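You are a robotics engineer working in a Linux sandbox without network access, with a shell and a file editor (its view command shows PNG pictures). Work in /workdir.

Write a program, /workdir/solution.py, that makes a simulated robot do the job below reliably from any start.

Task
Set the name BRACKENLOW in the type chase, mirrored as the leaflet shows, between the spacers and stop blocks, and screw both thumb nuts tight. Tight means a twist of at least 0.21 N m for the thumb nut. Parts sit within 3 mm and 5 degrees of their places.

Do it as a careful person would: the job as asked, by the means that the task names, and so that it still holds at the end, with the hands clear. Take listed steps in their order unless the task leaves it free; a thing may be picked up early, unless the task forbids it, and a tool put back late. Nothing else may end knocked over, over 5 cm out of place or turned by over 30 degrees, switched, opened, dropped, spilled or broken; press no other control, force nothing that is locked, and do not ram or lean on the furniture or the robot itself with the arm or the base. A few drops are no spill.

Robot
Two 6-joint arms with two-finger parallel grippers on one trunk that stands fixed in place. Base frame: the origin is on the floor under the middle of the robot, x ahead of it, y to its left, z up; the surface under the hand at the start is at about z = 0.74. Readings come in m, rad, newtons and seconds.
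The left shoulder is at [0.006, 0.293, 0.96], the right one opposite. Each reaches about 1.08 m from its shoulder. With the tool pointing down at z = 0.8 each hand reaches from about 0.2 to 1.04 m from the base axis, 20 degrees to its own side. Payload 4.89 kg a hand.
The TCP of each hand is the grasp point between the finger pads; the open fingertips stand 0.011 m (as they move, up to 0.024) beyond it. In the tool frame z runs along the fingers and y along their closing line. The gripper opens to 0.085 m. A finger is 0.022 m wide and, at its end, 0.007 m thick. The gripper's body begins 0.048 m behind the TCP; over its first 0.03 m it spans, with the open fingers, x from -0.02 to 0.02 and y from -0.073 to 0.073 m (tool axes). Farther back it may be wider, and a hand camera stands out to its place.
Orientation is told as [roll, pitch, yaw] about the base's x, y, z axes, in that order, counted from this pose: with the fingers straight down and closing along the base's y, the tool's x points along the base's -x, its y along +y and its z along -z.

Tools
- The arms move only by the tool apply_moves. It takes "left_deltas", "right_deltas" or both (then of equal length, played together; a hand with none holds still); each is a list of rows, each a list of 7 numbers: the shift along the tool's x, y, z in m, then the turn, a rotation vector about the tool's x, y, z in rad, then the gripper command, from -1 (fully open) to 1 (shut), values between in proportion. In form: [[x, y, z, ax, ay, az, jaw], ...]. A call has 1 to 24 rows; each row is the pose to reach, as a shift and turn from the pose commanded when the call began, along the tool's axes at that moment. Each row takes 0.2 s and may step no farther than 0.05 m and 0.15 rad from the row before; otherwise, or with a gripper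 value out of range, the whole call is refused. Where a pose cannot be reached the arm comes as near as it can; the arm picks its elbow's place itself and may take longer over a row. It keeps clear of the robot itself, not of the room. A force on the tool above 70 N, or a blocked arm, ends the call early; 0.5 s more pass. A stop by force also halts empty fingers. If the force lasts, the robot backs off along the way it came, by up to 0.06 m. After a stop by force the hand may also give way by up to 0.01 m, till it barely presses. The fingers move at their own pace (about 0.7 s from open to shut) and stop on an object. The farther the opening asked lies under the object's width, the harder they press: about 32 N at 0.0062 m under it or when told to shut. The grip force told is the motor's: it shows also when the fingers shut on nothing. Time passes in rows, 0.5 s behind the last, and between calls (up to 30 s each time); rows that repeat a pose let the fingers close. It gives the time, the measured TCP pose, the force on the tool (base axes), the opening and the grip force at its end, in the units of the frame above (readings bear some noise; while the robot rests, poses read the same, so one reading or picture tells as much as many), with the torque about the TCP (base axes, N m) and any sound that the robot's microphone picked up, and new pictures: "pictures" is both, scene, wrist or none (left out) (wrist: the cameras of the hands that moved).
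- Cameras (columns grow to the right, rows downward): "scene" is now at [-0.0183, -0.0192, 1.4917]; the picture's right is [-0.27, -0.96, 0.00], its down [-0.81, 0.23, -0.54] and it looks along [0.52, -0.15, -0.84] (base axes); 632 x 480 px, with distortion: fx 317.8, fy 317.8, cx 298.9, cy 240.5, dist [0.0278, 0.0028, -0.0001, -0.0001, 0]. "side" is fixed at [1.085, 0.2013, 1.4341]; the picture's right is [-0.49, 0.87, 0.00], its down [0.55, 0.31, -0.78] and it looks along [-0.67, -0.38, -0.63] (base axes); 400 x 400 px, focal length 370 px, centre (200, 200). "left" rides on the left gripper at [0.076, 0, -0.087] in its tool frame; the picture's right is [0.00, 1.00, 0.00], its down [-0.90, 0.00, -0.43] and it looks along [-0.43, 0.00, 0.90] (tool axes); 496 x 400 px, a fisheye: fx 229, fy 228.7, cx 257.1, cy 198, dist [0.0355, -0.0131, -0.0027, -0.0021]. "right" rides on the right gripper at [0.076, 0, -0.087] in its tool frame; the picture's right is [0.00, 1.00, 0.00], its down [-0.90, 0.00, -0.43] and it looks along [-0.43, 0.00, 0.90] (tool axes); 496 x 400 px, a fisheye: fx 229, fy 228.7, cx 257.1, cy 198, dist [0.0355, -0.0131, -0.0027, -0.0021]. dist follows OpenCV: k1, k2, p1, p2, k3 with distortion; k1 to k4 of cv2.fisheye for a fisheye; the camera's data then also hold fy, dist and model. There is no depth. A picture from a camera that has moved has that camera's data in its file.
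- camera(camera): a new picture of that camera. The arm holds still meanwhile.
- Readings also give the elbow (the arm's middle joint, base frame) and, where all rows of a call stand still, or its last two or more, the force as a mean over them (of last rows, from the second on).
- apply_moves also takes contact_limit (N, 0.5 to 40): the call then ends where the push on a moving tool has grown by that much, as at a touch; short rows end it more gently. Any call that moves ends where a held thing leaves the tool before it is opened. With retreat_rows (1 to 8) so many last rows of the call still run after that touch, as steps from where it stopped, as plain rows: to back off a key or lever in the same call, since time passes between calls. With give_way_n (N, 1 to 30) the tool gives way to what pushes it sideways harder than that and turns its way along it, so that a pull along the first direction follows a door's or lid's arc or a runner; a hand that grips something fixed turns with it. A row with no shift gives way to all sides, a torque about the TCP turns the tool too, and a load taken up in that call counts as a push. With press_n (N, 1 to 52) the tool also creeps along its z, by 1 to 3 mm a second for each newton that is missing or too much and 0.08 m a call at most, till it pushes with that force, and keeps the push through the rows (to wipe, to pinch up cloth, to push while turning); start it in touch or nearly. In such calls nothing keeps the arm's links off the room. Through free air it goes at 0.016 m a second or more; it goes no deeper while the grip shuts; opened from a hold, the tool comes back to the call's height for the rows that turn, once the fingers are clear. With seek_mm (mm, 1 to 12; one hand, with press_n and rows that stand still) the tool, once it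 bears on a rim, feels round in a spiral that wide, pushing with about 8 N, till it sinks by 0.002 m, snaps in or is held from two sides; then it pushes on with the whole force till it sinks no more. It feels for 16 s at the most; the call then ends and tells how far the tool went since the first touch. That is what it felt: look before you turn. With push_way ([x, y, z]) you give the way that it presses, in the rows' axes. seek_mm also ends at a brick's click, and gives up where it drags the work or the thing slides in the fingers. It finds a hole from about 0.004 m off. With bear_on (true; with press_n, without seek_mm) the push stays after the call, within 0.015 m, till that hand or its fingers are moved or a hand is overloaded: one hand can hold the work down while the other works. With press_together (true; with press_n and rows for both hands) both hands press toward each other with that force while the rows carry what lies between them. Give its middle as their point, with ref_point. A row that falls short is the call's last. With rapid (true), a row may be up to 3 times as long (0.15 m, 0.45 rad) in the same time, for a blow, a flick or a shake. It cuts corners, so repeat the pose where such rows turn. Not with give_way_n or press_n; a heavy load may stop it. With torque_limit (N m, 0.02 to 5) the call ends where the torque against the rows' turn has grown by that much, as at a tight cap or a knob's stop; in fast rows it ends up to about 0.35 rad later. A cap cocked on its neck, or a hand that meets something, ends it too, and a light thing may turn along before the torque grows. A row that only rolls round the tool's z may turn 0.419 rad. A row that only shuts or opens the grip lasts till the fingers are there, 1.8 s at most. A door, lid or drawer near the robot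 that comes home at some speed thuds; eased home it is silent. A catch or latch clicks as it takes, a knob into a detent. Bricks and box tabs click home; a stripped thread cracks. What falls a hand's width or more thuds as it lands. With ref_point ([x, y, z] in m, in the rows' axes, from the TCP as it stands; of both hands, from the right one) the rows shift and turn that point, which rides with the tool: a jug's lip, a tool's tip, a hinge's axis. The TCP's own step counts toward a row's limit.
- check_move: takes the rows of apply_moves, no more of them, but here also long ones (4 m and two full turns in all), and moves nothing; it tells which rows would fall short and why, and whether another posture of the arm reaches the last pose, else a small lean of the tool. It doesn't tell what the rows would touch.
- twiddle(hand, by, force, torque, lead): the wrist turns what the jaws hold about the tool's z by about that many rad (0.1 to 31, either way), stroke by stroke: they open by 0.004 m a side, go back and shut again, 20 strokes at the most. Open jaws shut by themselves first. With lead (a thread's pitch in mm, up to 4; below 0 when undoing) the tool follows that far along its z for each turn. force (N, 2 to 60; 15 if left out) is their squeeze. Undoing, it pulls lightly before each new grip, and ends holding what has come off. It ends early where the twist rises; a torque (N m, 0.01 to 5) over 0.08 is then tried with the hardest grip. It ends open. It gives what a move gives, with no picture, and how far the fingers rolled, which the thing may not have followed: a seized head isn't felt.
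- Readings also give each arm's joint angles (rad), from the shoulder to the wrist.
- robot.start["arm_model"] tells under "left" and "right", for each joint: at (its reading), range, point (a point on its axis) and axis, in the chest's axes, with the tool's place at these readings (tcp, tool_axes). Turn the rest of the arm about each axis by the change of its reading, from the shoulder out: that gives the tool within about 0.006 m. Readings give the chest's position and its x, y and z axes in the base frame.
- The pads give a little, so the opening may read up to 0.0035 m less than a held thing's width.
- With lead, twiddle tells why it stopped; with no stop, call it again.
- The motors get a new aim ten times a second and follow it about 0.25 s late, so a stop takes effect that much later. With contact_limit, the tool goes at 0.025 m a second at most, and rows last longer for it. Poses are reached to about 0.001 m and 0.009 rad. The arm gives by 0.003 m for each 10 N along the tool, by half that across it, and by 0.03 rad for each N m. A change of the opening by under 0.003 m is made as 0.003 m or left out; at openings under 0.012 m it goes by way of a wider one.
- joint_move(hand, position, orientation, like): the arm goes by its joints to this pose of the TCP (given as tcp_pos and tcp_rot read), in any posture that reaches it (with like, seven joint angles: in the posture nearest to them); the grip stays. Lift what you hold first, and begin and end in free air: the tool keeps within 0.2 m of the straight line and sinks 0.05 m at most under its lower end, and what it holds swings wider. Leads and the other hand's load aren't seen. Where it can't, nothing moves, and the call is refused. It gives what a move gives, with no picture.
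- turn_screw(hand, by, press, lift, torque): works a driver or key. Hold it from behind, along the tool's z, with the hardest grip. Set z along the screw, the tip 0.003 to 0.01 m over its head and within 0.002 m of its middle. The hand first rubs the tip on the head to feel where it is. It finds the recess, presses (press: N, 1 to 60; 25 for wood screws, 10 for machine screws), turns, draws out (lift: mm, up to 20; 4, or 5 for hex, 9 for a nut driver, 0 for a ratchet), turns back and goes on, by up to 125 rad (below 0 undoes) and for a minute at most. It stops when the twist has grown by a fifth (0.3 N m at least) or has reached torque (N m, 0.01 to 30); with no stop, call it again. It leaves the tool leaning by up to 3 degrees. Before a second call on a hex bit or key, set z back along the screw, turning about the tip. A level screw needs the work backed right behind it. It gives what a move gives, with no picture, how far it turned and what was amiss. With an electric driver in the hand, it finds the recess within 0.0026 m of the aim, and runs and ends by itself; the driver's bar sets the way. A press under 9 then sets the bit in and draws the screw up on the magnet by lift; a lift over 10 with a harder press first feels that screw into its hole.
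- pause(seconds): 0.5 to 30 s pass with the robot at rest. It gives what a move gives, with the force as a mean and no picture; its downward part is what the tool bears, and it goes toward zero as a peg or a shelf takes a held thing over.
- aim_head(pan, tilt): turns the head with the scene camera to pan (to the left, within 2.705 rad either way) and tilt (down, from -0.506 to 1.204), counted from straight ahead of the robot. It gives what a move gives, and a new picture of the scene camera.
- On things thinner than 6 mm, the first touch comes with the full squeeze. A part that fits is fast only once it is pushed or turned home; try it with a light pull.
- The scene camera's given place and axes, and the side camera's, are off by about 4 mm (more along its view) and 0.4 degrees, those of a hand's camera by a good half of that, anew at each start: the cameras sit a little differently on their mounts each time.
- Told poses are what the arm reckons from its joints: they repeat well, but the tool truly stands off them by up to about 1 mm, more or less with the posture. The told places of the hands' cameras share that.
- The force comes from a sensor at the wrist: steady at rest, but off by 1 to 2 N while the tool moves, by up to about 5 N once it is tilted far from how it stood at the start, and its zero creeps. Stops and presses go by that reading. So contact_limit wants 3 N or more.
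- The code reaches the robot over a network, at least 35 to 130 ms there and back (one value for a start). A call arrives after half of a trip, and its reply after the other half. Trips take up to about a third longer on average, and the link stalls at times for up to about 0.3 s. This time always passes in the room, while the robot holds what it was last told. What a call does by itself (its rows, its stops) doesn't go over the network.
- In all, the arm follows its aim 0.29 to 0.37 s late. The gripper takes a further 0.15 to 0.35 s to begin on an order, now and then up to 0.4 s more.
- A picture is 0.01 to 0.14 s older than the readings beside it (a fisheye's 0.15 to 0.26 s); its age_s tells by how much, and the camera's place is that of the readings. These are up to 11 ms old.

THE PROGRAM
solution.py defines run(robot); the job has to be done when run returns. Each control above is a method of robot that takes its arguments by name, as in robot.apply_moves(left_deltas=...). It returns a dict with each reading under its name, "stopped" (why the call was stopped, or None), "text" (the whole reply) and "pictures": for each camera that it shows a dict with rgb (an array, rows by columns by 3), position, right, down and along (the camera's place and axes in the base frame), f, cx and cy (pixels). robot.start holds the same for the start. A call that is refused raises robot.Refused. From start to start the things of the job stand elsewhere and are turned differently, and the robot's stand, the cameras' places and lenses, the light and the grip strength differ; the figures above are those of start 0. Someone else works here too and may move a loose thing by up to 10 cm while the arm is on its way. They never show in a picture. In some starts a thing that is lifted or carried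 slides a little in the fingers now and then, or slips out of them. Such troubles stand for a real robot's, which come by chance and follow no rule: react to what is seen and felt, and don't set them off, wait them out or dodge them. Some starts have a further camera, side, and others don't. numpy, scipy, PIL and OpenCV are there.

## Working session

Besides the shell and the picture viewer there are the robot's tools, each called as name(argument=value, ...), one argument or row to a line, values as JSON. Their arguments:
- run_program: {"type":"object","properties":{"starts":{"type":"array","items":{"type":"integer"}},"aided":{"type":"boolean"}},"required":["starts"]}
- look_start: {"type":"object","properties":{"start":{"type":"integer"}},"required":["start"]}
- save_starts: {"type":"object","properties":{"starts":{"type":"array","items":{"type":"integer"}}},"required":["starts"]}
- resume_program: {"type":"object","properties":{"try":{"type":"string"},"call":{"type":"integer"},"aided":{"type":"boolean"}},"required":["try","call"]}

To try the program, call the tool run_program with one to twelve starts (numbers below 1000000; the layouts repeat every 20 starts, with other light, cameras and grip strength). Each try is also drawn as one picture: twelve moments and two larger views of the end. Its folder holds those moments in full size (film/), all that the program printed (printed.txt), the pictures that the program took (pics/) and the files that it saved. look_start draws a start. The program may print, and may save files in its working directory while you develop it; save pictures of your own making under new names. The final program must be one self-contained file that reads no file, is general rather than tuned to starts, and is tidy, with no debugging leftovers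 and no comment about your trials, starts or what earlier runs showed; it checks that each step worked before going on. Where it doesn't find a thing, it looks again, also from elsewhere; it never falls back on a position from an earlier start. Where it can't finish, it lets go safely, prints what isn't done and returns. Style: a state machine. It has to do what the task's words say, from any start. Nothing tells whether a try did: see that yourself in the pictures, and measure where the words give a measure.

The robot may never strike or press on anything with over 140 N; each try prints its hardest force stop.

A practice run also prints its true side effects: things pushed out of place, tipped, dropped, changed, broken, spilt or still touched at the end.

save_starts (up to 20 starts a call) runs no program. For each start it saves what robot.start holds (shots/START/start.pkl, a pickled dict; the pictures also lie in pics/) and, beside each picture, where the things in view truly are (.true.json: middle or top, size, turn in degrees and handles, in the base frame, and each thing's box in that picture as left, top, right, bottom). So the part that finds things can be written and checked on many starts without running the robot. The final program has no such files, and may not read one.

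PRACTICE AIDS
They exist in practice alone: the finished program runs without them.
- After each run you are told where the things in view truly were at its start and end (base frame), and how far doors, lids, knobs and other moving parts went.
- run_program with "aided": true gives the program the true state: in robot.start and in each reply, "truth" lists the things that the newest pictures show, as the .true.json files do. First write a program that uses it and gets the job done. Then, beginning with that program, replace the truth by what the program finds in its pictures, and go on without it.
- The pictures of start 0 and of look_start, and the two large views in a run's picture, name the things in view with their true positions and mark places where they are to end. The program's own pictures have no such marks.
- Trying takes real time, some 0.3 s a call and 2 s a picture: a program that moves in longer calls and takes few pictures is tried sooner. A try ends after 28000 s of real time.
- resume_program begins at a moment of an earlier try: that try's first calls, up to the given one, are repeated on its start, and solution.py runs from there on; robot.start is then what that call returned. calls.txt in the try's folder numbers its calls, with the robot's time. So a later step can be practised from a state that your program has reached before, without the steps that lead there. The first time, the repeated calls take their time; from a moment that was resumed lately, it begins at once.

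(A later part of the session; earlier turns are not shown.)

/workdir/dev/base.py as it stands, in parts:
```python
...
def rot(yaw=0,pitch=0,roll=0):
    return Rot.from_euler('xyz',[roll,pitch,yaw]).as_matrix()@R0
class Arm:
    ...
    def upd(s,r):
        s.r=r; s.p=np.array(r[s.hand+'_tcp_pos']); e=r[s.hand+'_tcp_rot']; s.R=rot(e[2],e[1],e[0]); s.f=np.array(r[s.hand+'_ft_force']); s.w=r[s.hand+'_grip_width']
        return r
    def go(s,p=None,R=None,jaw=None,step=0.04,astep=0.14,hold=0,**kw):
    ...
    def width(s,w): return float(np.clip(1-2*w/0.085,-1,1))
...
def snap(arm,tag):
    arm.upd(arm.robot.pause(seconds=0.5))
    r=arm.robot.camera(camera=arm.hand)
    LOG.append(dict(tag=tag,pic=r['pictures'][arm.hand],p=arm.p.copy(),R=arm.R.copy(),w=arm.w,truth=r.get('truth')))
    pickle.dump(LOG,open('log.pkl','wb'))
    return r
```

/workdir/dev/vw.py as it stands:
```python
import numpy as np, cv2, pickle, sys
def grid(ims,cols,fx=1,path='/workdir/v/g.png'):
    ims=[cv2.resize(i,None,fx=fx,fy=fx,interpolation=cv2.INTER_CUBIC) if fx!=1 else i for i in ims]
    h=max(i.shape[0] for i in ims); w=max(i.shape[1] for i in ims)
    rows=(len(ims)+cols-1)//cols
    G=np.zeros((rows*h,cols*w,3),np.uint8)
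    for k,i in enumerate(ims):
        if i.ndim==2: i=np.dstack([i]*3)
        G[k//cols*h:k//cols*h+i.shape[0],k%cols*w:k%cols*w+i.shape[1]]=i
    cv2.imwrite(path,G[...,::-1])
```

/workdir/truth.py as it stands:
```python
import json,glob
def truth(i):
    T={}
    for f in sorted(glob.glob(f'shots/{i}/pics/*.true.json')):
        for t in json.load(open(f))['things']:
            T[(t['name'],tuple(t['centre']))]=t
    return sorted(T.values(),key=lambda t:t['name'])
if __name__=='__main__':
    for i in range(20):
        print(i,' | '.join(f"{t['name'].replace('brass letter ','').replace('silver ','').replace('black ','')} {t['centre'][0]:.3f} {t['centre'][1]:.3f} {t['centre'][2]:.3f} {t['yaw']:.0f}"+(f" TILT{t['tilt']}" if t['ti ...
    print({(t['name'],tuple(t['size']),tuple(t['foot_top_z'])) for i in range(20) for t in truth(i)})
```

View /workdir/v/g.png

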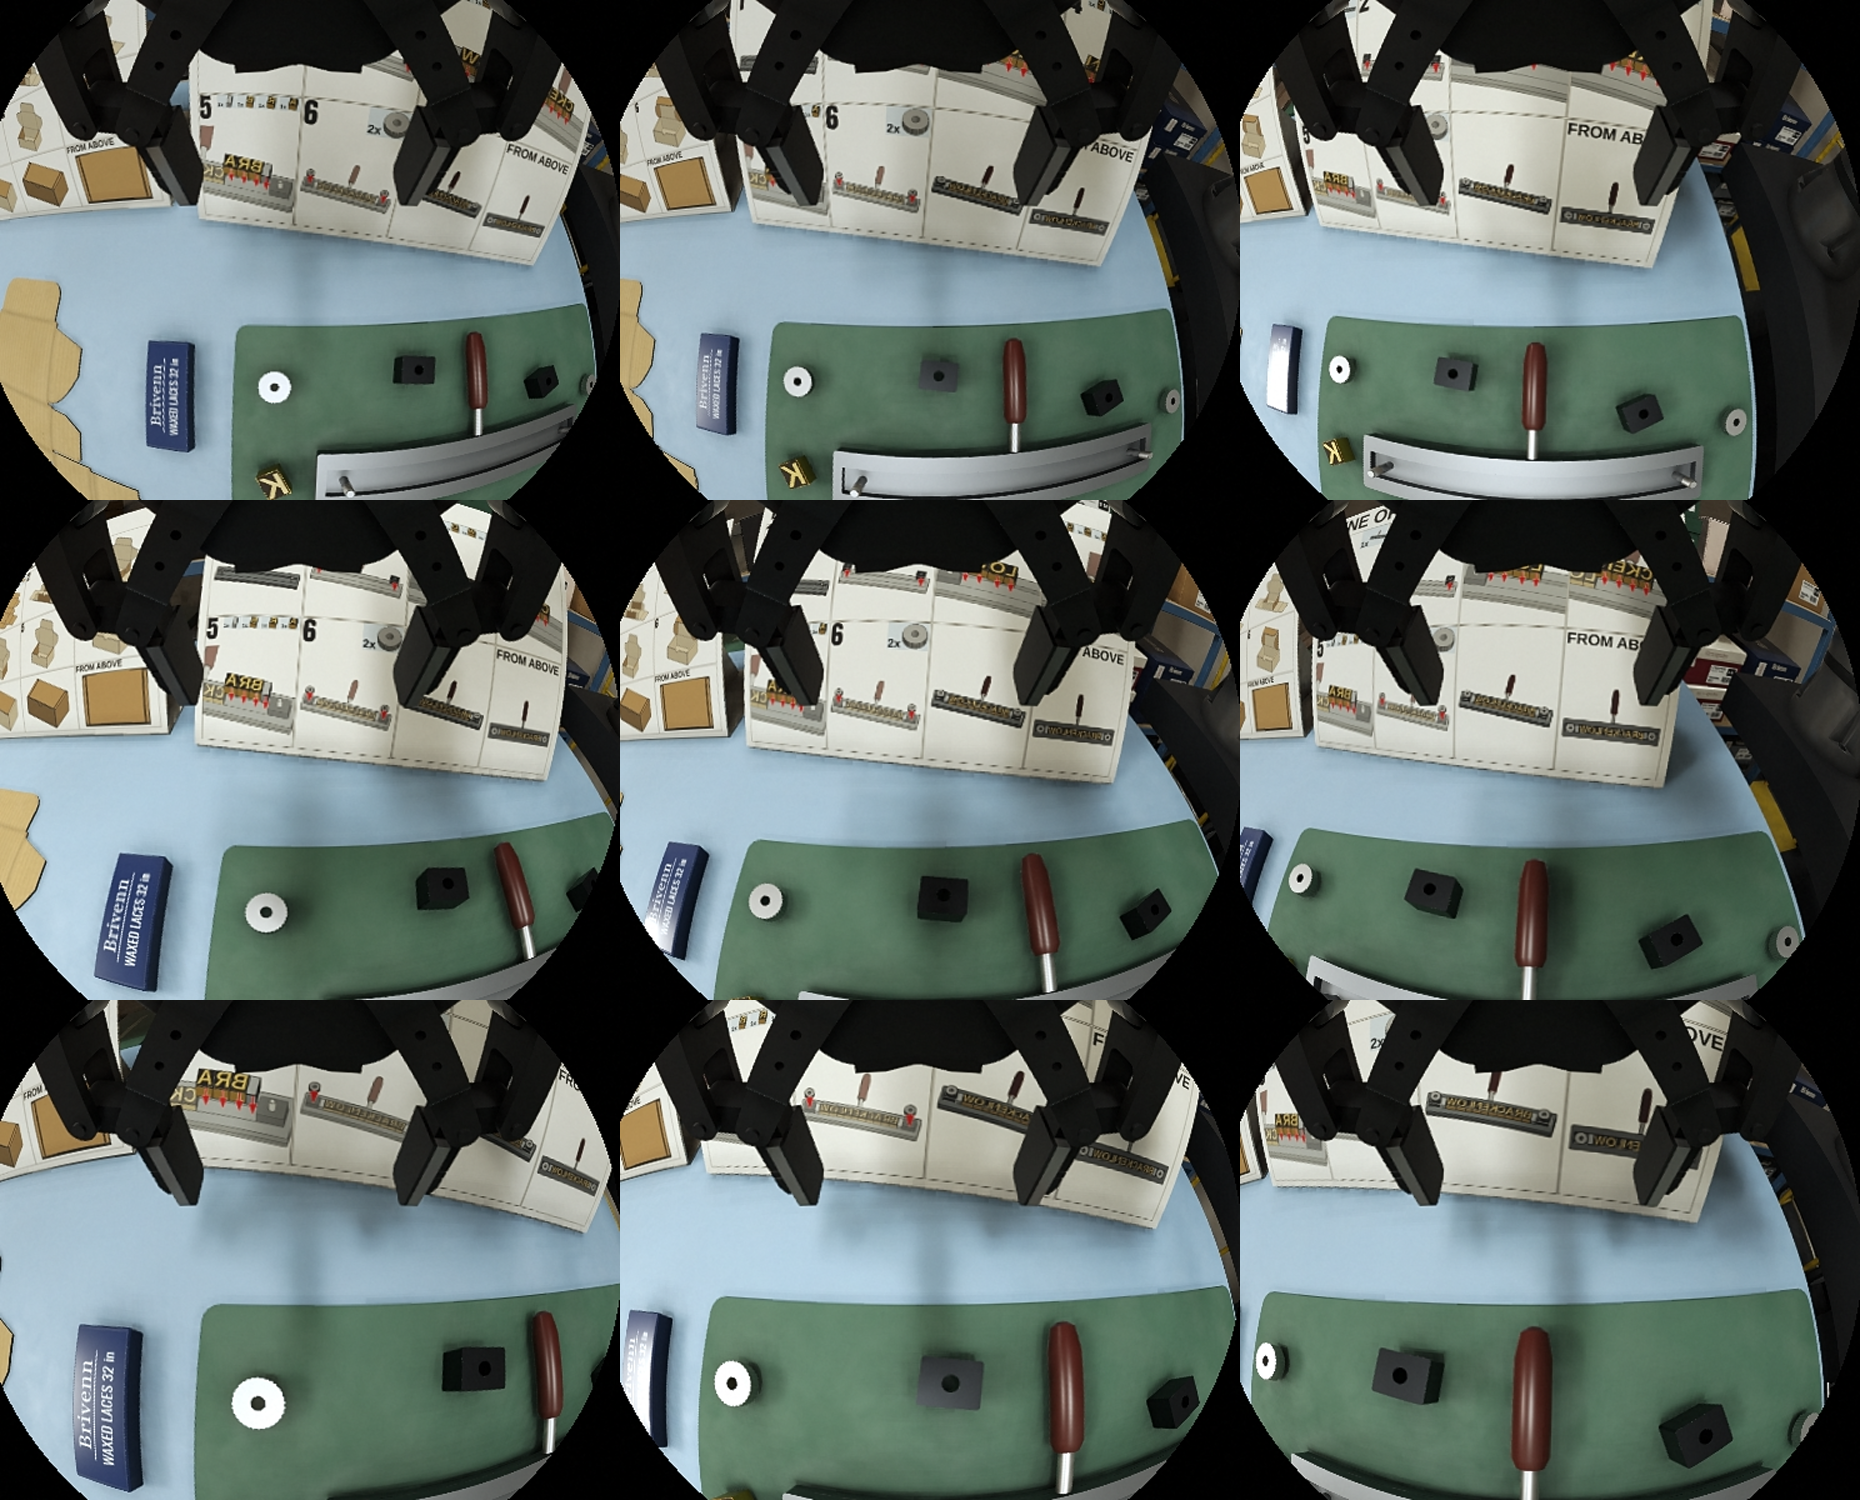

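```bash
cd /workdir; python3 -c "
import sys; sys.path.insert(0,'dev')
from vw import *
L=pickle.load(open('runs/003_start0/log.pkl','rb'))
f=lambda k:L[k]['pic']['rgb'][::-1,::-1]
grid([f(8)[40:140,130:380],f(6)[30:130,120:370],f(5)[150:250,130:380],f(7)[30:130,120:370]],2,3.5)
grid([l['pic']['rgb'][:300] for l in L[9:21]],3,1.3,'v/g2.png')
"
```

```text
(no output)
```

View /workdir/v/g.png

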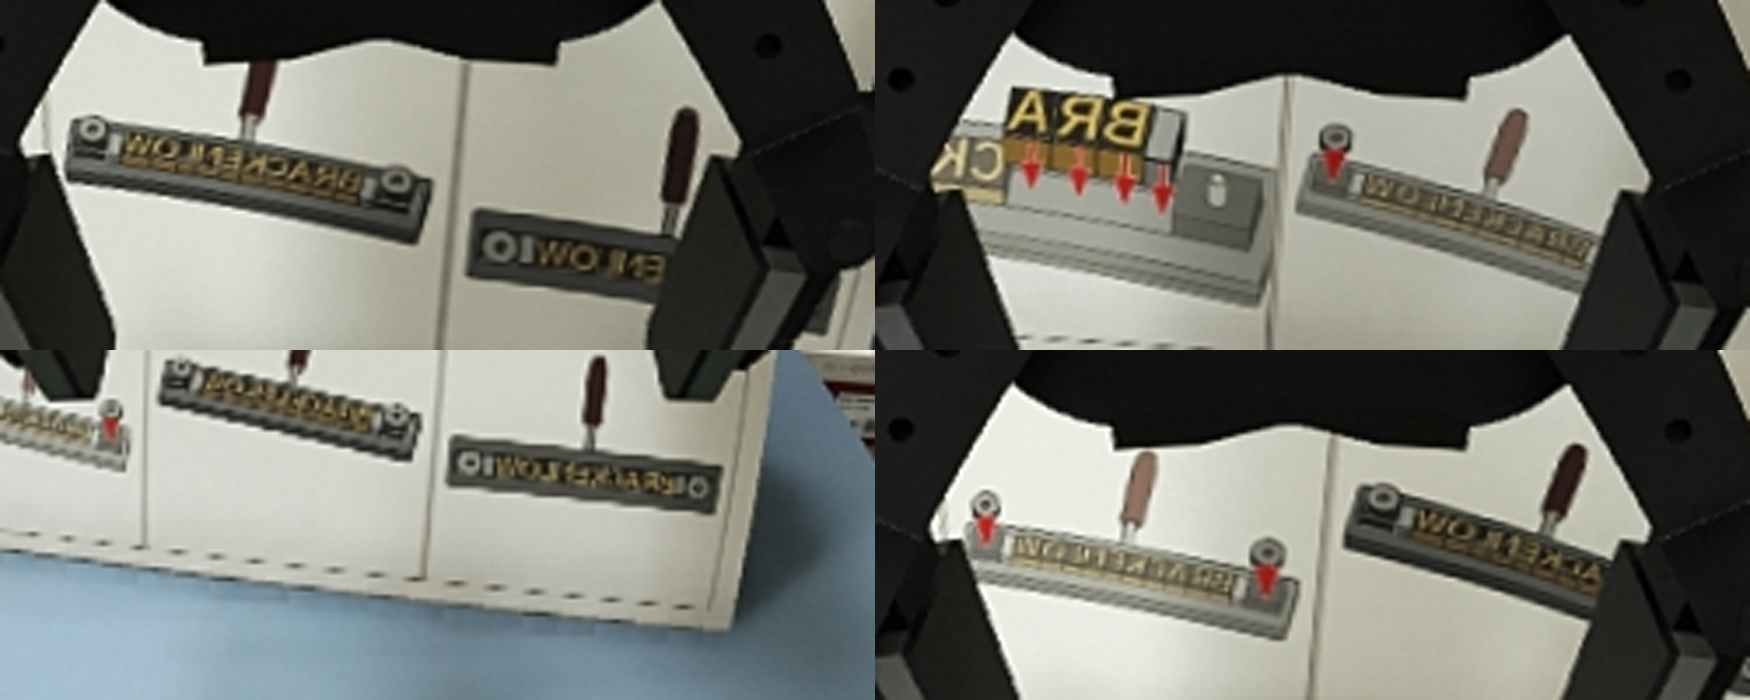

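View /workdir/v/g2.png

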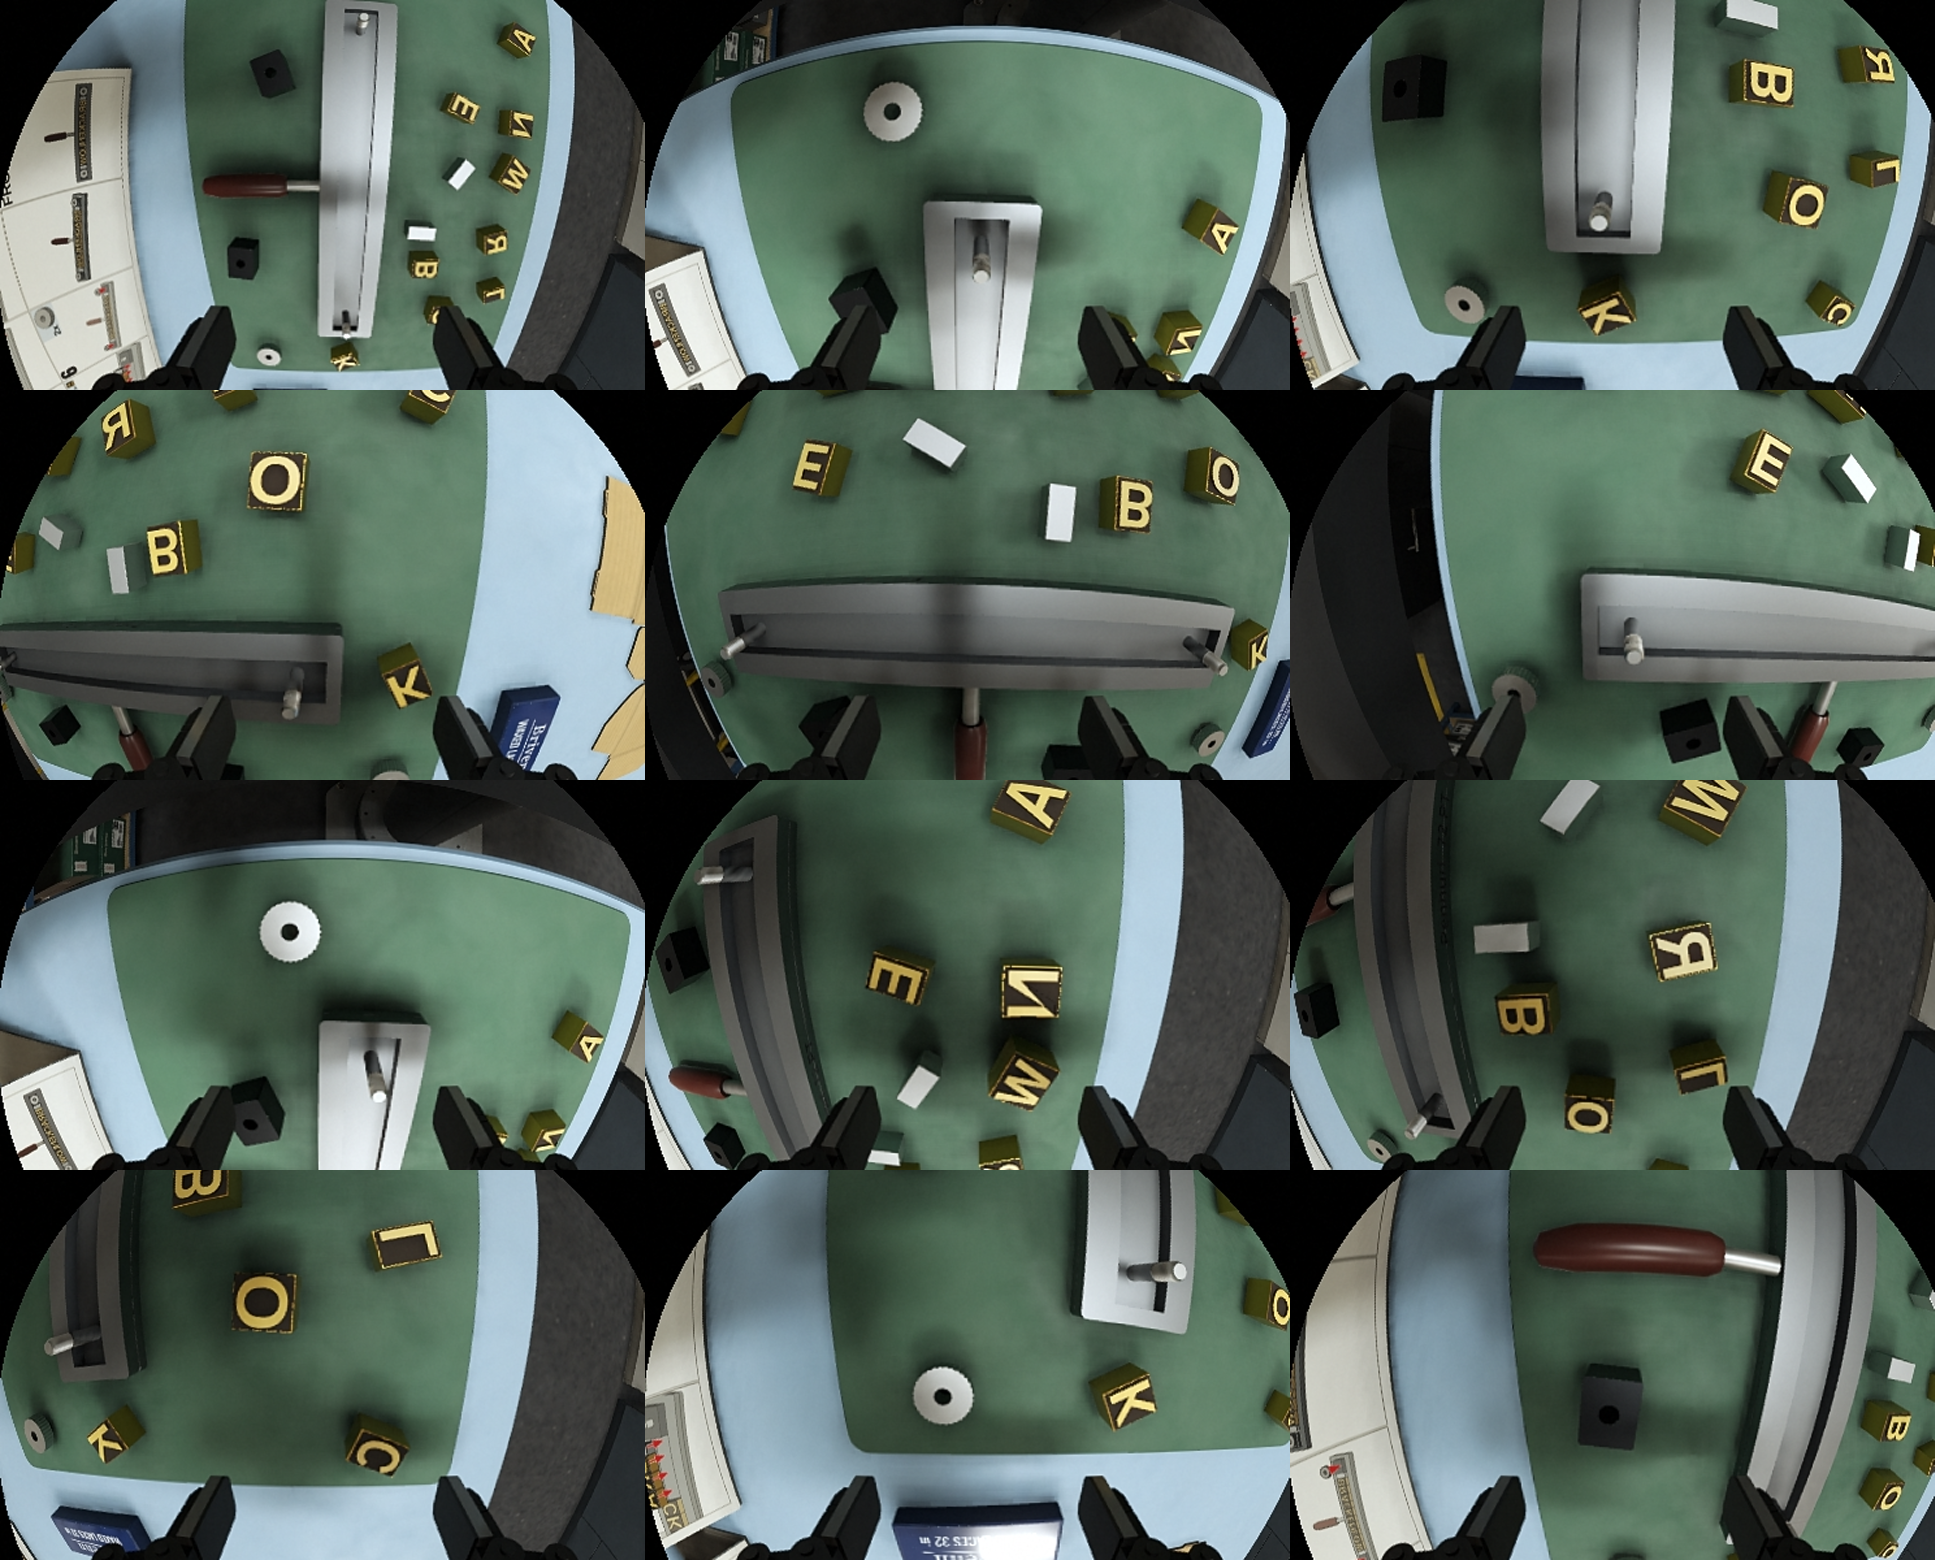

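```bash
cd /workdir
cat > dev/cam.py <<'E'
import numpy as np, cv2, pickle
from scipy.spatial.transform import Rotation as Rot
class Cam:
    def __init__(s,pic,corr=None):
        s.pic=pic; s.rgb=pic['rgb']; s.p=np.array(pic['position'],float)
        R=np.array([pic['right'],pic['down'],pic['along']],float).T
        u,_,vt=np.linalg.svd(R); s.R=u@vt
        if corr is not None:
            s.p=s.p+s.R@corr[:3]; s.R=s.R@Rot.from_rotvec(corr[3:6]).as_matrix()
        s.f=np.array([pic['f'],pic.get('fy',pic['f'])]); s.c=np.array([pic['cx'],pic['cy']]); s.k=pic.get('dist')
    def proj(s,P):
        q=(np.asarray(P,float)-s.p)@s.R
        r=np.hypot(q[...,0],q[...,1])+1e-12; t=np.arctan2(r,q[...,2]); t2=t*t; k=s.k
        d=t*(1+t2*(k[0]+t2*(k[1]+t2*(k[2]+t2*k[3]))))
        return q[...,:2]*(d/r)[...,None]*s.f+s.c
    def ray(s,uv):
        q=(np.asarray(uv,float)-s.c)/s.f; d=np.hypot(q[...,0],q[...,1])+1e-12; t=d.copy(); k=s.k
        for _ in range(8):
            t2=t*t; t=d/(1+t2*(k[0]+t2*(k[1]+t2*(k[2]+t2*k[3]))))
        v=np.concatenate([q*(np.sin(t)/d)[...,None],np.cos(t)[...,None]],-1)
        return v@s.R.T
    def onz(s,uv,z):
        v=s.ray(uv); return s.p+v*((z-s.p[2])/v[...,2])[...,None]
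    def ortho(s,c,yaw,size,res,z,interp=cv2.INTER_CUBIC):
        nx,ny=int(round(size[0]/res)),int(round(size[1]/res))
        X,Y=np.meshgrid((np.arange(nx)-(nx-1)/2)*res,-(np.arange(ny)-(ny-1)/2)*res)
        co,si=np.cos(yaw),np.sin(yaw)
        P=np.stack([c[0]+co*X-si*Y,c[1]+si*X+co*Y,np.full_like(X,z)],-1)
        uv=s.proj(P).astype(np.float32)
        return cv2.remap(s.rgb,uv[...,0],uv[...,1],interp)
E
python3 -c "
import sys; sys.path.insert(0,'dev')
from vw import *; from cam import *; from base import rot
for i in range(0,20,3):
    s=pickle.load(open(f'shots/{i}/start.pkl','rb'))
    for h in ('right','left'):
        p=s['pictures'][h]; e=s[h+'_tcp_rot']; R=rot(e[2],e[1],e[0])
        print(i,h,(R.T@(np.array(p['position'])-s[h+'_tcp_pos'])).round(4),(R.T@p['along']).round(4),(R.T@p['right']).round(4),p['f'],p['cx'],p['cy'],p['dist'])
L=pickle.load(open('runs/003_start0/log.pkl','rb'))
ims=[]
for k in (9,10,11,13,14,15,19):
    c=Cam(L[k]['pic']); print(c.p)
    ims.append(c.ortho([0.445,-0.18],0,[0.36,0.07],0.0002,0.759))
grid(ims[:4],1)
"
```

```text
0 right [ 0.0754 -0.0001 -0.0873] [-4.302e-01  4.000e-04  9.027e-01] [-2.e-04  1.e+00 -5.e-04] 229.0 257.1 198.0 [ 0.0355 -0.0131 -0.0027 -0.0021]
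0 left [ 0.0748 -0.0001 -0.0869] [-4.299e-01  3.000e-04  9.028e-01] [ 1.e-04  1.e+00 -3.e-04] 229.0 257.1 198.0 [ 0.0355 -0.0131 -0.0027 -0.0021]
3 right [ 0.0759 -0.0004 -0.0873] [-4.307e-01 -9.000e-04  9.026e-01] [0.0011 1.     0.0016] 229.0 257.1 198.0 [ 0.0355 -0.0131 -0.0027 -0.0021]
3 left [ 0.0756 -0.0007 -0.0869] [-4.313e-01 -8.000e-04  9.022e-01] [0.0014 1.     0.0017] 229.0 257.1 198.0 [ 0.0355 -0.0131 -0.0027 -0.0021]
6 right [ 0.0759 -0.0002 -0.0873] [-4.310e-01  3.000e-04  9.023e-01] [-1.e-04  1.e+00 -4.e-04] 229.0 257.1 198.0 [ 0.0355 -0.0131 -0.0027 -0.0021]
6 left [ 0.0763 -0.0005 -0.0872] [-4.302e-01  1.000e-04  9.027e-01] [8.e-04 1.e+00 4.e-04] 229.0 257.1 198.0 [ 0.0355 -0.0131 -0.0027 -0.0021]
9 right [ 0.0752 -0.     -0.0873] [-4.301e-01 -2.000e-04  9.029e-01] [1.2e-03 1.0e+00 8.0e-04] 229.0 257.1 198.0 [ 0.0355 -0.0131 -0.0027 -0.0021]
9 left [ 0.075  0.    -0.087] [-4.316e-01  1.000e-04  9.021e-01] [1.e-03 1.e+00 4.e-04] 229.0 257.1 198.0 [ 0.0355 -0.0131 -0.0027 -0.0021]
12 right [ 0.0763 -0.0001 -0.0872] [-0.4294  0.      0.9032] [-1.1e-03  1.0e+00 -6.0e-04] 229.0 257.1 198.0 [ 0.0355 -0.0131 -0.0027 -0.0021]
12 left [ 0.0762 -0.0002 -0.0872] [-4.297e-01  3.000e-04  9.030e-01] [ 1.e-04  1.e+00 -1.e-04] 229.0 257.1 198.0 [ 0.0355 -0.0131 -0.0027 -0.0021]
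15 right [ 0.0757 -0.0002 -0.0875] [-0.4303  0.0011  0.9028] [-1.0e-04  1.0e+00 -1.3e-03] 229.0 257.1 198.0 [ 0.0355 -0.0131 -0.0027 -0.0021]
15 left [ 0.076  -0.0006 -0.0874] [-0.4317  0.0013  0.9021] [-4.0e-04  1.0e+00 -1.7e-03] 229.0 257.1 198.0 [ 0.0355 -0.0131 -0.0027 -0.0021]
18 right [ 0.0755  0.0003 -0.0872] [-4.306e-01  6.000e-04  9.025e-01] [1.7e-03 1.0e+00 2.0e-04] 229.0 257.1 198.0 [ 0.0355 -0.0131 -0.0027 -0.0021]
18 left [ 0.0754  0.0004 -0.0867] [-4.313e-01 -6.000e-04  9.022e-01] [9.e-04 1.e+00 1.e-03] 229.0 257.1 198.0 [ 0.0355 -0.0131 -0.0027 -0.0021]
[ 0.3938 -0.1998  1.0071]
[ 0.2551 -0.1806  0.8978]
[ 0.5442 -0.1794  0.8964]
[ 0.4511 -0.1245  0.8979]
[ 0.31   -0.1252  0.897 ]
[ 0.2344 -0.1999  0.8969]
[ 0.596  -0.2597  0.8882]
```

View /workdir/v/g.png

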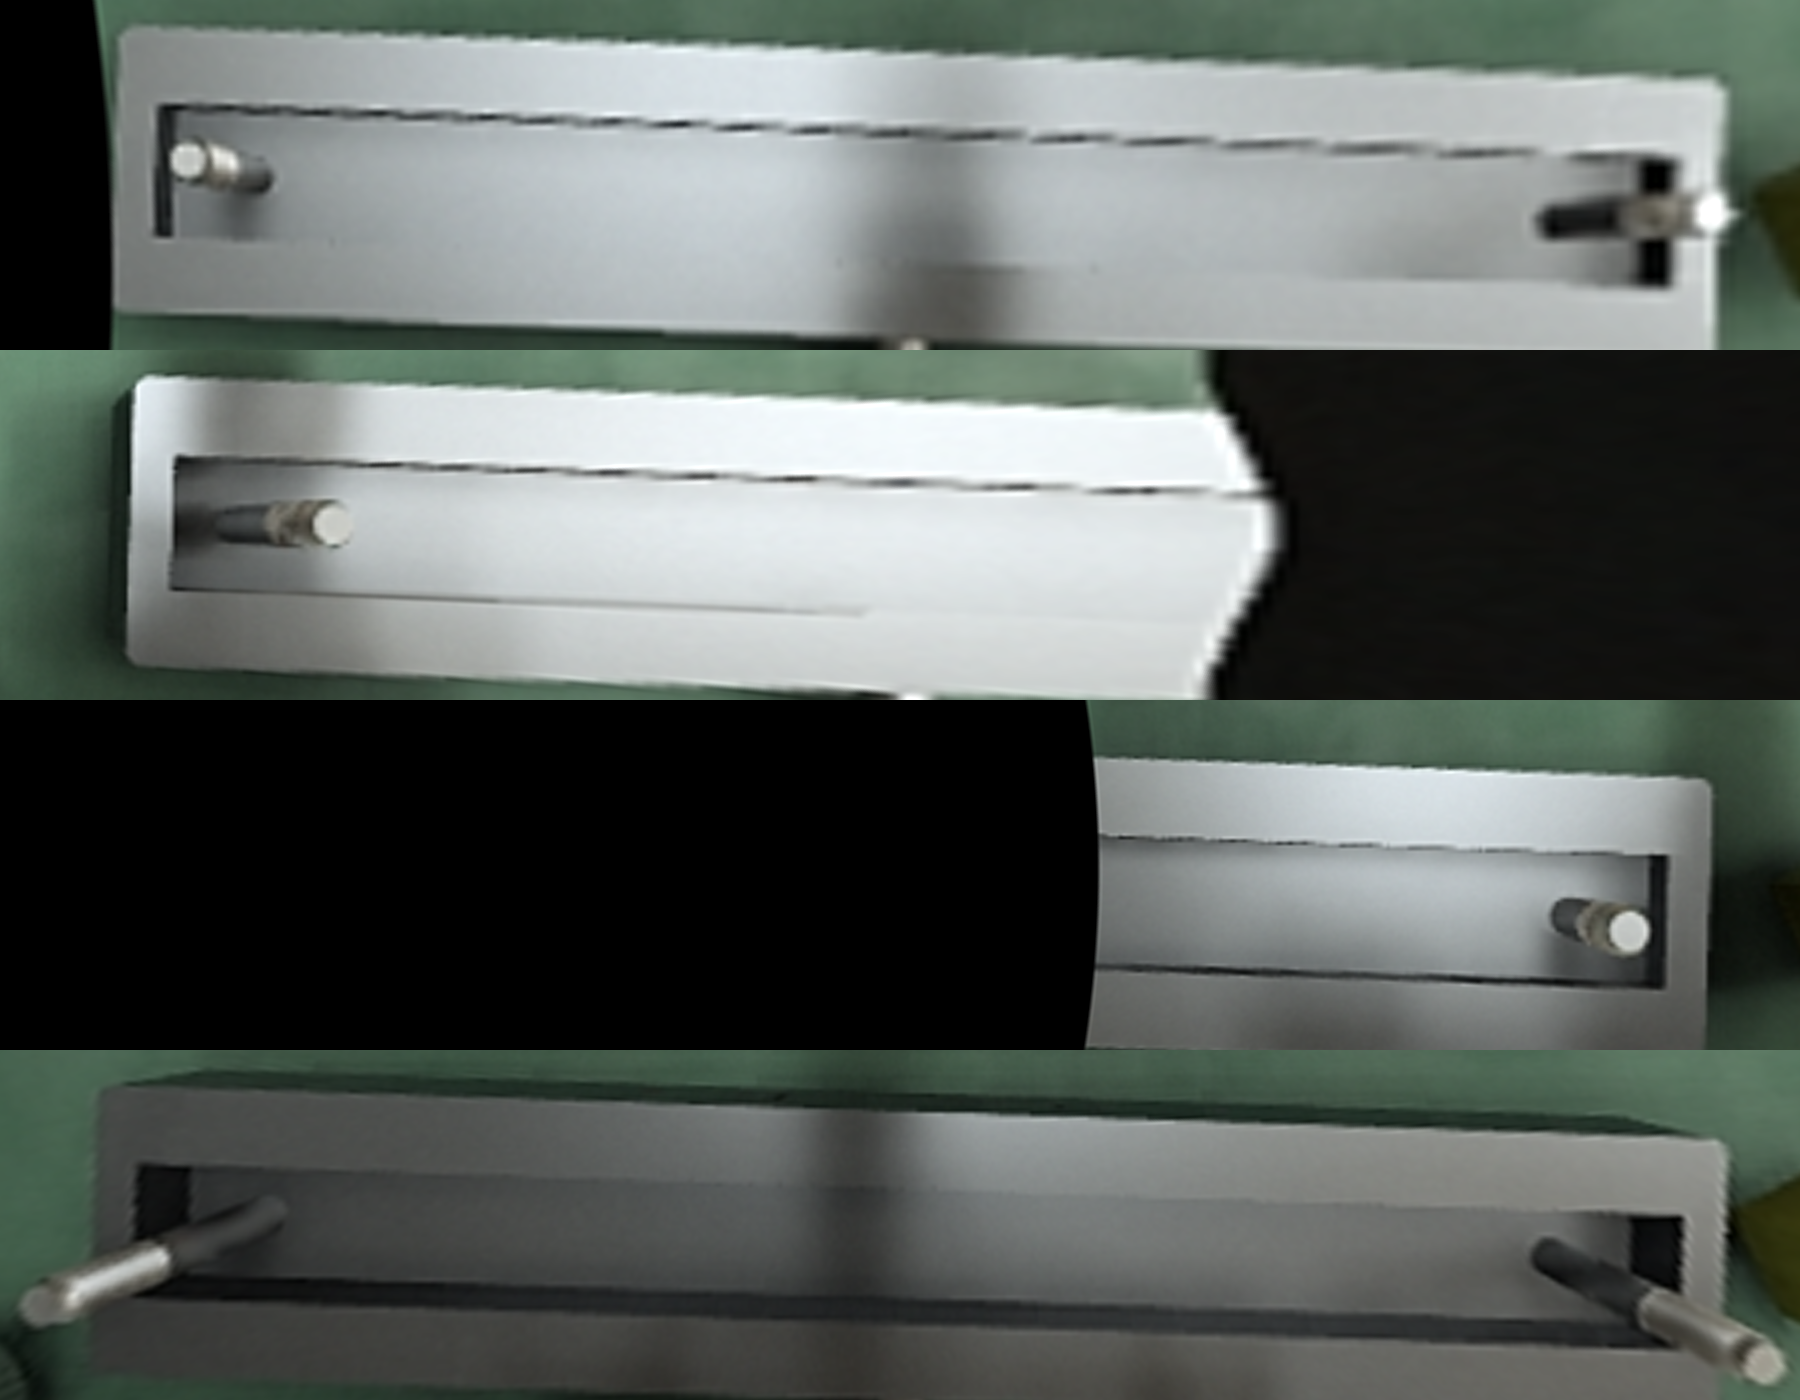

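```bash
cd /workdir; python3 -c "
import sys; sys.path.insert(0,'dev')
from vw import *; from cam import *; from base import rot
from truth import truth
L=pickle.load(open('runs/003_start0/log.pkl','rb'))
np.set_printoptions(suppress=True)
for l in L[::2]:
    p=l['pic'];R=l['R']; print((R.T@(np.array(p['position'])-l['p'])).round(4),(R.T@p['along']).round(4),(R.T@p['right']).round(4))
ims=[]
for t in truth(0):
    if 'chase' in t['name']: continue
    c=np.array(t['centre']); top=t['foot_top_z'][1]
    cs=[Cam(l['pic']) for l in L]
    def sc(cm):
        uv=cm.proj(c); 
        return np.linalg.norm(cm.p-c)+(1 if uv[1]<25 or uv[1]>225 or abs(uv[0]-257)>200 else 0)
    cm=min(cs,key=sc)
    ims.append(cm.ortho(c,np.radians(t['yaw']),[0.044,0.044],0.000125,top))
grid(ims,5)
"
```

```text
[ 0.0754  0.0005 -0.0871] [-0.4289 -0.0009  0.9034] [-0.002   1.      0.0001]
[ 0.0756  0.0004 -0.0873] [-0.43   -0.0007  0.9029] [-0.0014  1.      0.0001]
[ 0.0757  0.0005 -0.087 ] [-0.43   -0.0006  0.9029] [0.0001 1.     0.0007]
[ 0.0754  0.0005 -0.0876] [-0.4292 -0.0007  0.9032] [-0.0005  1.      0.0005]
[ 0.0756  0.0002 -0.0871] [-0.4294 -0.0003  0.9032] [-0.0002  1.      0.0002]
[ 0.0752 -0.0003 -0.0869] [-0.4289  0.0011  0.9033] [-0.0006  1.     -0.0016]
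[ 0.0756  0.0003 -0.0871] [-0.4291 -0.001   0.9033] [-0.0005  1.      0.0009]
[ 0.0755  0.0006 -0.0873] [-0.4301 -0.0007  0.9027] [0.     1.     0.0008]
[ 0.0751 -0.0001 -0.0876] [-0.4294  0.001   0.9032] [-0.0001  1.     -0.0012]
[ 0.0751 -0.0001 -0.0874] [-0.4293 -0.      0.9031] [-0.0001  1.      0.    ]
[ 0.0751 -0.0001 -0.0874] [-0.4293 -0.0002  0.9032] [-0.0016  1.     -0.0006]
```

View /workdir/v/g.png

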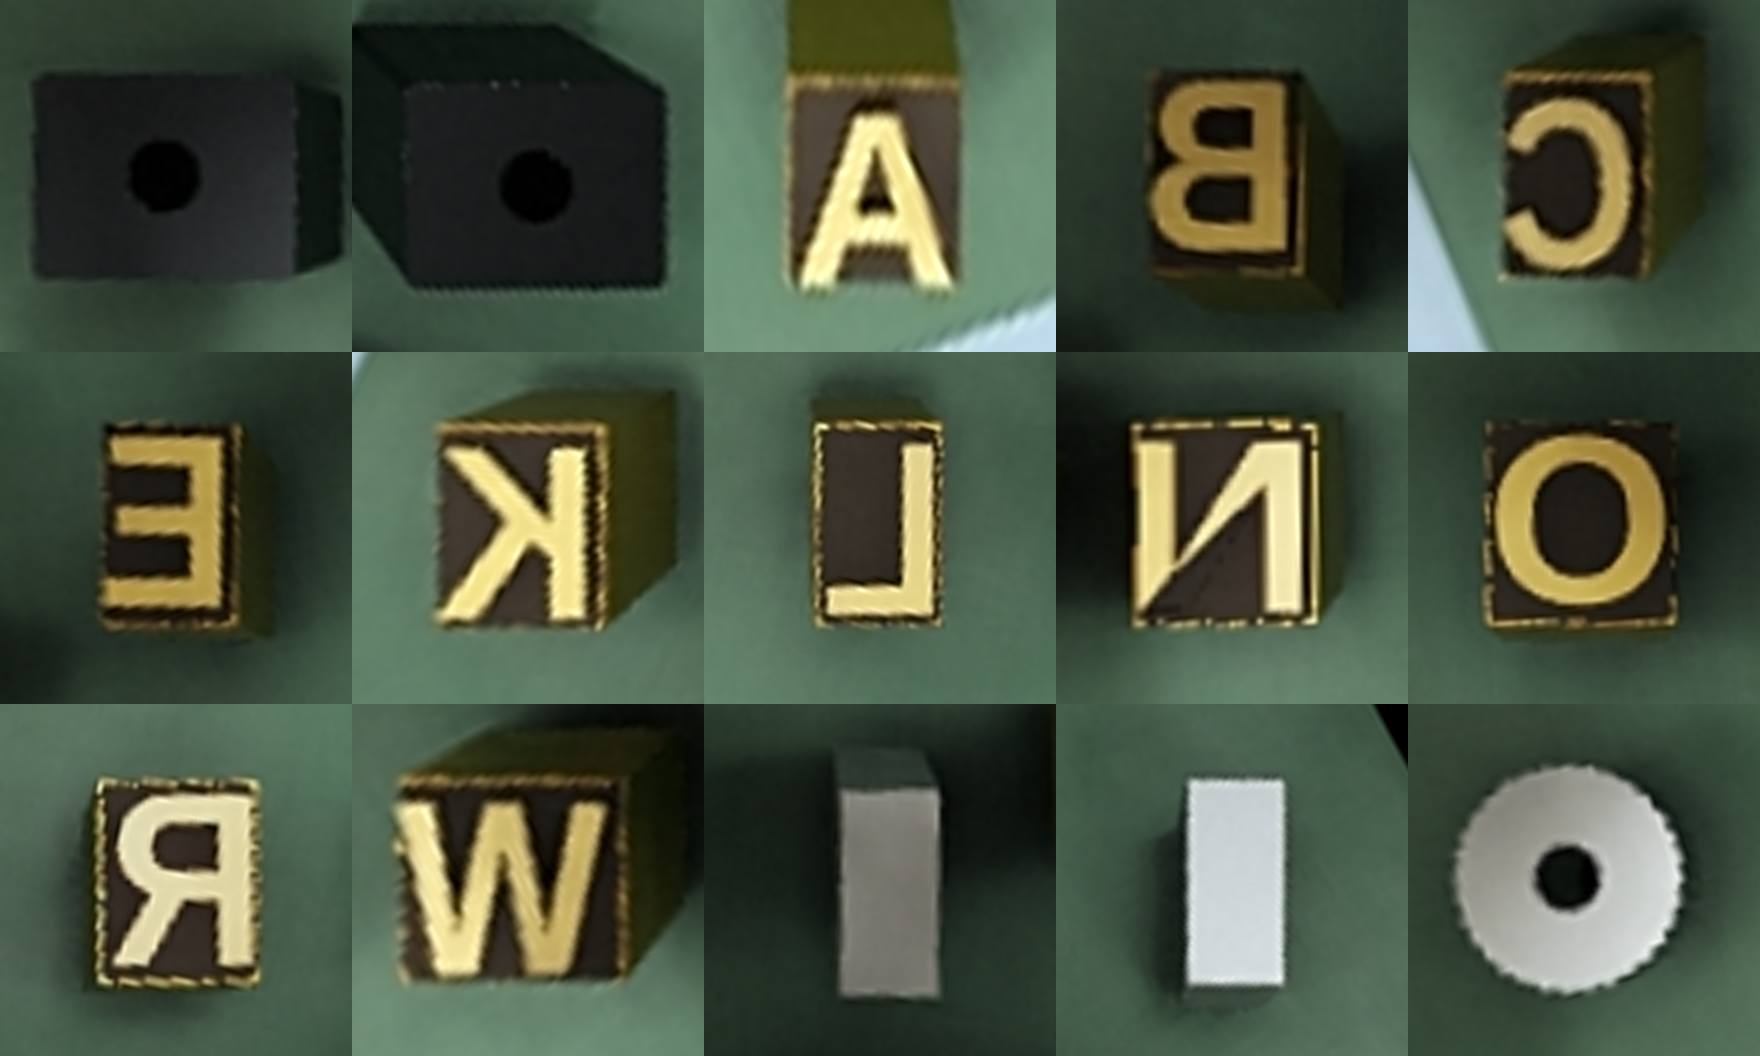

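```bash
cd /workdir; cat > dev/ba0.py <<'E'
import sys; sys.path.insert(0,'dev'); sys.path.insert(0,'.')
from vw import *; from cam import *
from truth import truth
from scipy.optimize import least_squares
np.set_printoptions(suppress=True,precision=3,linewidth=150)
L=pickle.load(open('runs/003_start0/log.pkl','rb'))[9:]
T=[t for t in truth(0) if 'letter' in t['name']]
def gold(im): 
    im=im.astype(np.float32); return im[...,0]-0.5*im[...,2]
res=0.0002
obs=[]
for j,t in enumerate(T):
    c=np.array(t['centre']);c[2]=0.766
    cs=[Cam(l['pic']) for l in L]
    ok=[k for k,cm in enumerate(cs) if 25<cm.proj(c)[1]<222 and np.linalg.norm(cm.proj(c)-cm.c)<235 and np.linalg.norm(cm.p-c)<0.3 and (cm.p-c)[2]>0.7*np.linalg.norm(cm.p-c)]
    k0=min(ok,key=lambda k:np.linalg.norm(cs[k].p-c))
    y=np.radians(t['yaw'])
    tp=gold(cs[k0].ortho(c,y,[t['size'][0]+0.002,0.026],res,0.766))
    for k in ok:
        im=gold(cs[k].ortho(c,y,[t['size'][0]+0.018,0.042],res,0.766))
        m=cv2.matchTemplate(im,tp,cv2.TM_CCOEFF_NORMED); _,s,_,(u,v)=cv2.minMaxLoc(m)
        if s<0.7: continue
        d=np.array([u-40,40-v])*res
        P=c+[d[0]*np.cos(y)-d[1]*np.sin(y),d[0]*np.sin(y)+d[1]*np.cos(y),0]
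        obs.append((j,k,cs[k].proj(P)))
print(len(obs))
def cams(mode,corr):
    out=[]
    for l in L:
        pic=dict(l['pic'])
        if mode>=1: pic['position']=l['p']+l['R']@[0.0755,0,-0.0872]
        if mode==2:
            pic['right']=l['R']@[0,1,0]; pic['along']=l['R']@[-0.4295,0,0.9031]; pic['down']=l['R']@[-0.9031,0,-0.4295]
        out.append(Cam(pic,corr))
    return out
for mode in (0,1,2):
    def f(x):
        cs=cams(mode,x[:6]*1e-3); P=np.c_[x[7:].reshape(-1,2),np.full(len(T),766.)]*1e-3
        return np.concatenate([cs[k].proj(P[j])-uv for j,k,uv in obs]+[x[6:7]])
    x0=np.r_[np.zeros(7),np.ravel([t['centre'][:2] for t in T])*1e3]
    r=least_squares(f,x0,loss='soft_l1',f_scale=0.5)
    print(mode,r.x[:6],np.sqrt(np.mean(r.fun**2)),np.median(abs(r.fun))); print((r.x[7:]-x0[7:]).reshape(-1,2).T)
    e=r.fun[:-1].reshape(-1,2)
    print(np.array([e[[o[1]==k for o in obs]].mean(0) for k in sorted({o[1] for o in obs})]).T)
E
python3 dev/ba0.py
```

```text
Traceback (most recent call last):
  File "/workdir/dev/ba0.py", line 16, in <module>
    k0=min(ok,key=lambda k:np.linalg.norm(cs[k].p-c))
ValueError: min() iterable argument is empty
```

```bash
cd /workdir; cat > dev/e2.py <<'E'
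def camgo(A,c,yaw,pitch=0,roll=0):
    R=rot(yaw)@Rot.from_euler('xyz',[roll,pitch,0]).as_matrix()
    A.go(np.array(c)-R@[0.0755,0,-0.0872],R)
def run(robot):
    A=Arm(robot,'right'); L=Arm(robot,'left')
    L.go([0.55,0.35,1.05])
    A.go([0.47,-0.2,0.95])
    for yaw in (0,1.57,-1.57):
      for p in ([0.24,-0.36],[0.24,-0.3],[0.25,-0.26],[0.24,-0.2],[0.3,-0.3],[0.33,-0.37],[0.24,-0.1]):
        d=A.R.T@(np.r_[p,0.775]-A.p)
        r=robot.check_move(right_deltas=[[0,0,0,0,0,-yaw,-1],[*map(float,d),0,0,-yaw,-1]])
        print(yaw,p,r['text'] if (yaw==0 and p[1]>-0.31 and p[0]<0.25) else r['text'][:200], [k for k in r if k!='text'] if yaw==0 and p[1]==-0.36 else '')
    T=[t for t in robot.start['truth']]
    for t in T:
        if 'chase' in t['name']: continue
        c=t['centre']
        camgo(A,[c[0],c[1],0.885],0 if c[1]>-0.2 else -0.6); snap(A,t['name'])
    for yaw in (-2.6,-1.57,0,1.57,3.0):
        if abs(yaw)>2: A.go(R=rot(np.sign(yaw)*1.5))
        camgo(A,np.array([0.5,-0.1,0.91])-0.03*np.array([np.cos(yaw),np.sin(yaw),0]),yaw); snap(A,'yaw')
    A.go(R=rot(1.5))
    for pr in ((0.3,0),(-0.3,0),(0,0.3),(0,-0.3)):
        camgo(A,[0.47,-0.1,0.93],0,*pr); snap(A,'tilt')
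    for x in (0.28,0.36,0.44,0.52,0.58):
        camgo(A,[x,-0.18,0.90],0); snap(A,'chase')
    for y in (-0.14,-0.22):
        for x in (0.3,0.56):
            camgo(A,[x,y,0.90],0); snap(A,'chase')
    tgt=np.array([0.43,-0.30,0.80])
    for k in range(5):
        A.go(tgt,rot(0)); print('fix',(A.p-tgt).round(4),A.r['right_tcp_rot'])
    for k in range(3):
        A.upd(robot.pause(seconds=0.5)); print('pause',(A.p-tgt).round(4),A.r['right_tcp_rot'],A.f)
    for k in range(6):
        A.upd(robot.apply_moves(right_deltas=[[0,0.0003,0,0,0,0,-1]])); print('step',(A.p-tgt).round(4),A.r['right_tcp_rot'],A.f)
    tgt=np.array([0.58,-0.29,0.785])
    A.go([0.58,-0.29,0.81],rot(0))
    for w in (0,0.025,0.035,0.045):
        A.go(tgt,rot(0),jaw=A.width(w),hold=5); snap(A,'finger')
        r=A.go(tgt-[0,0,0.03],contact_limit=3,step=0.002); print('touch',w,A.w,A.p,A.f,r['stopped'],r['clock'])
        A.upd(robot.pause(seconds=0.5)); print('   ',A.p,A.f)
    print(r['text'])
    A.go([0.47,-0.2,0.95],rot(0))
E
cat dev/base.py dev/e2.py > solution.py
```

```text
(no output)
```

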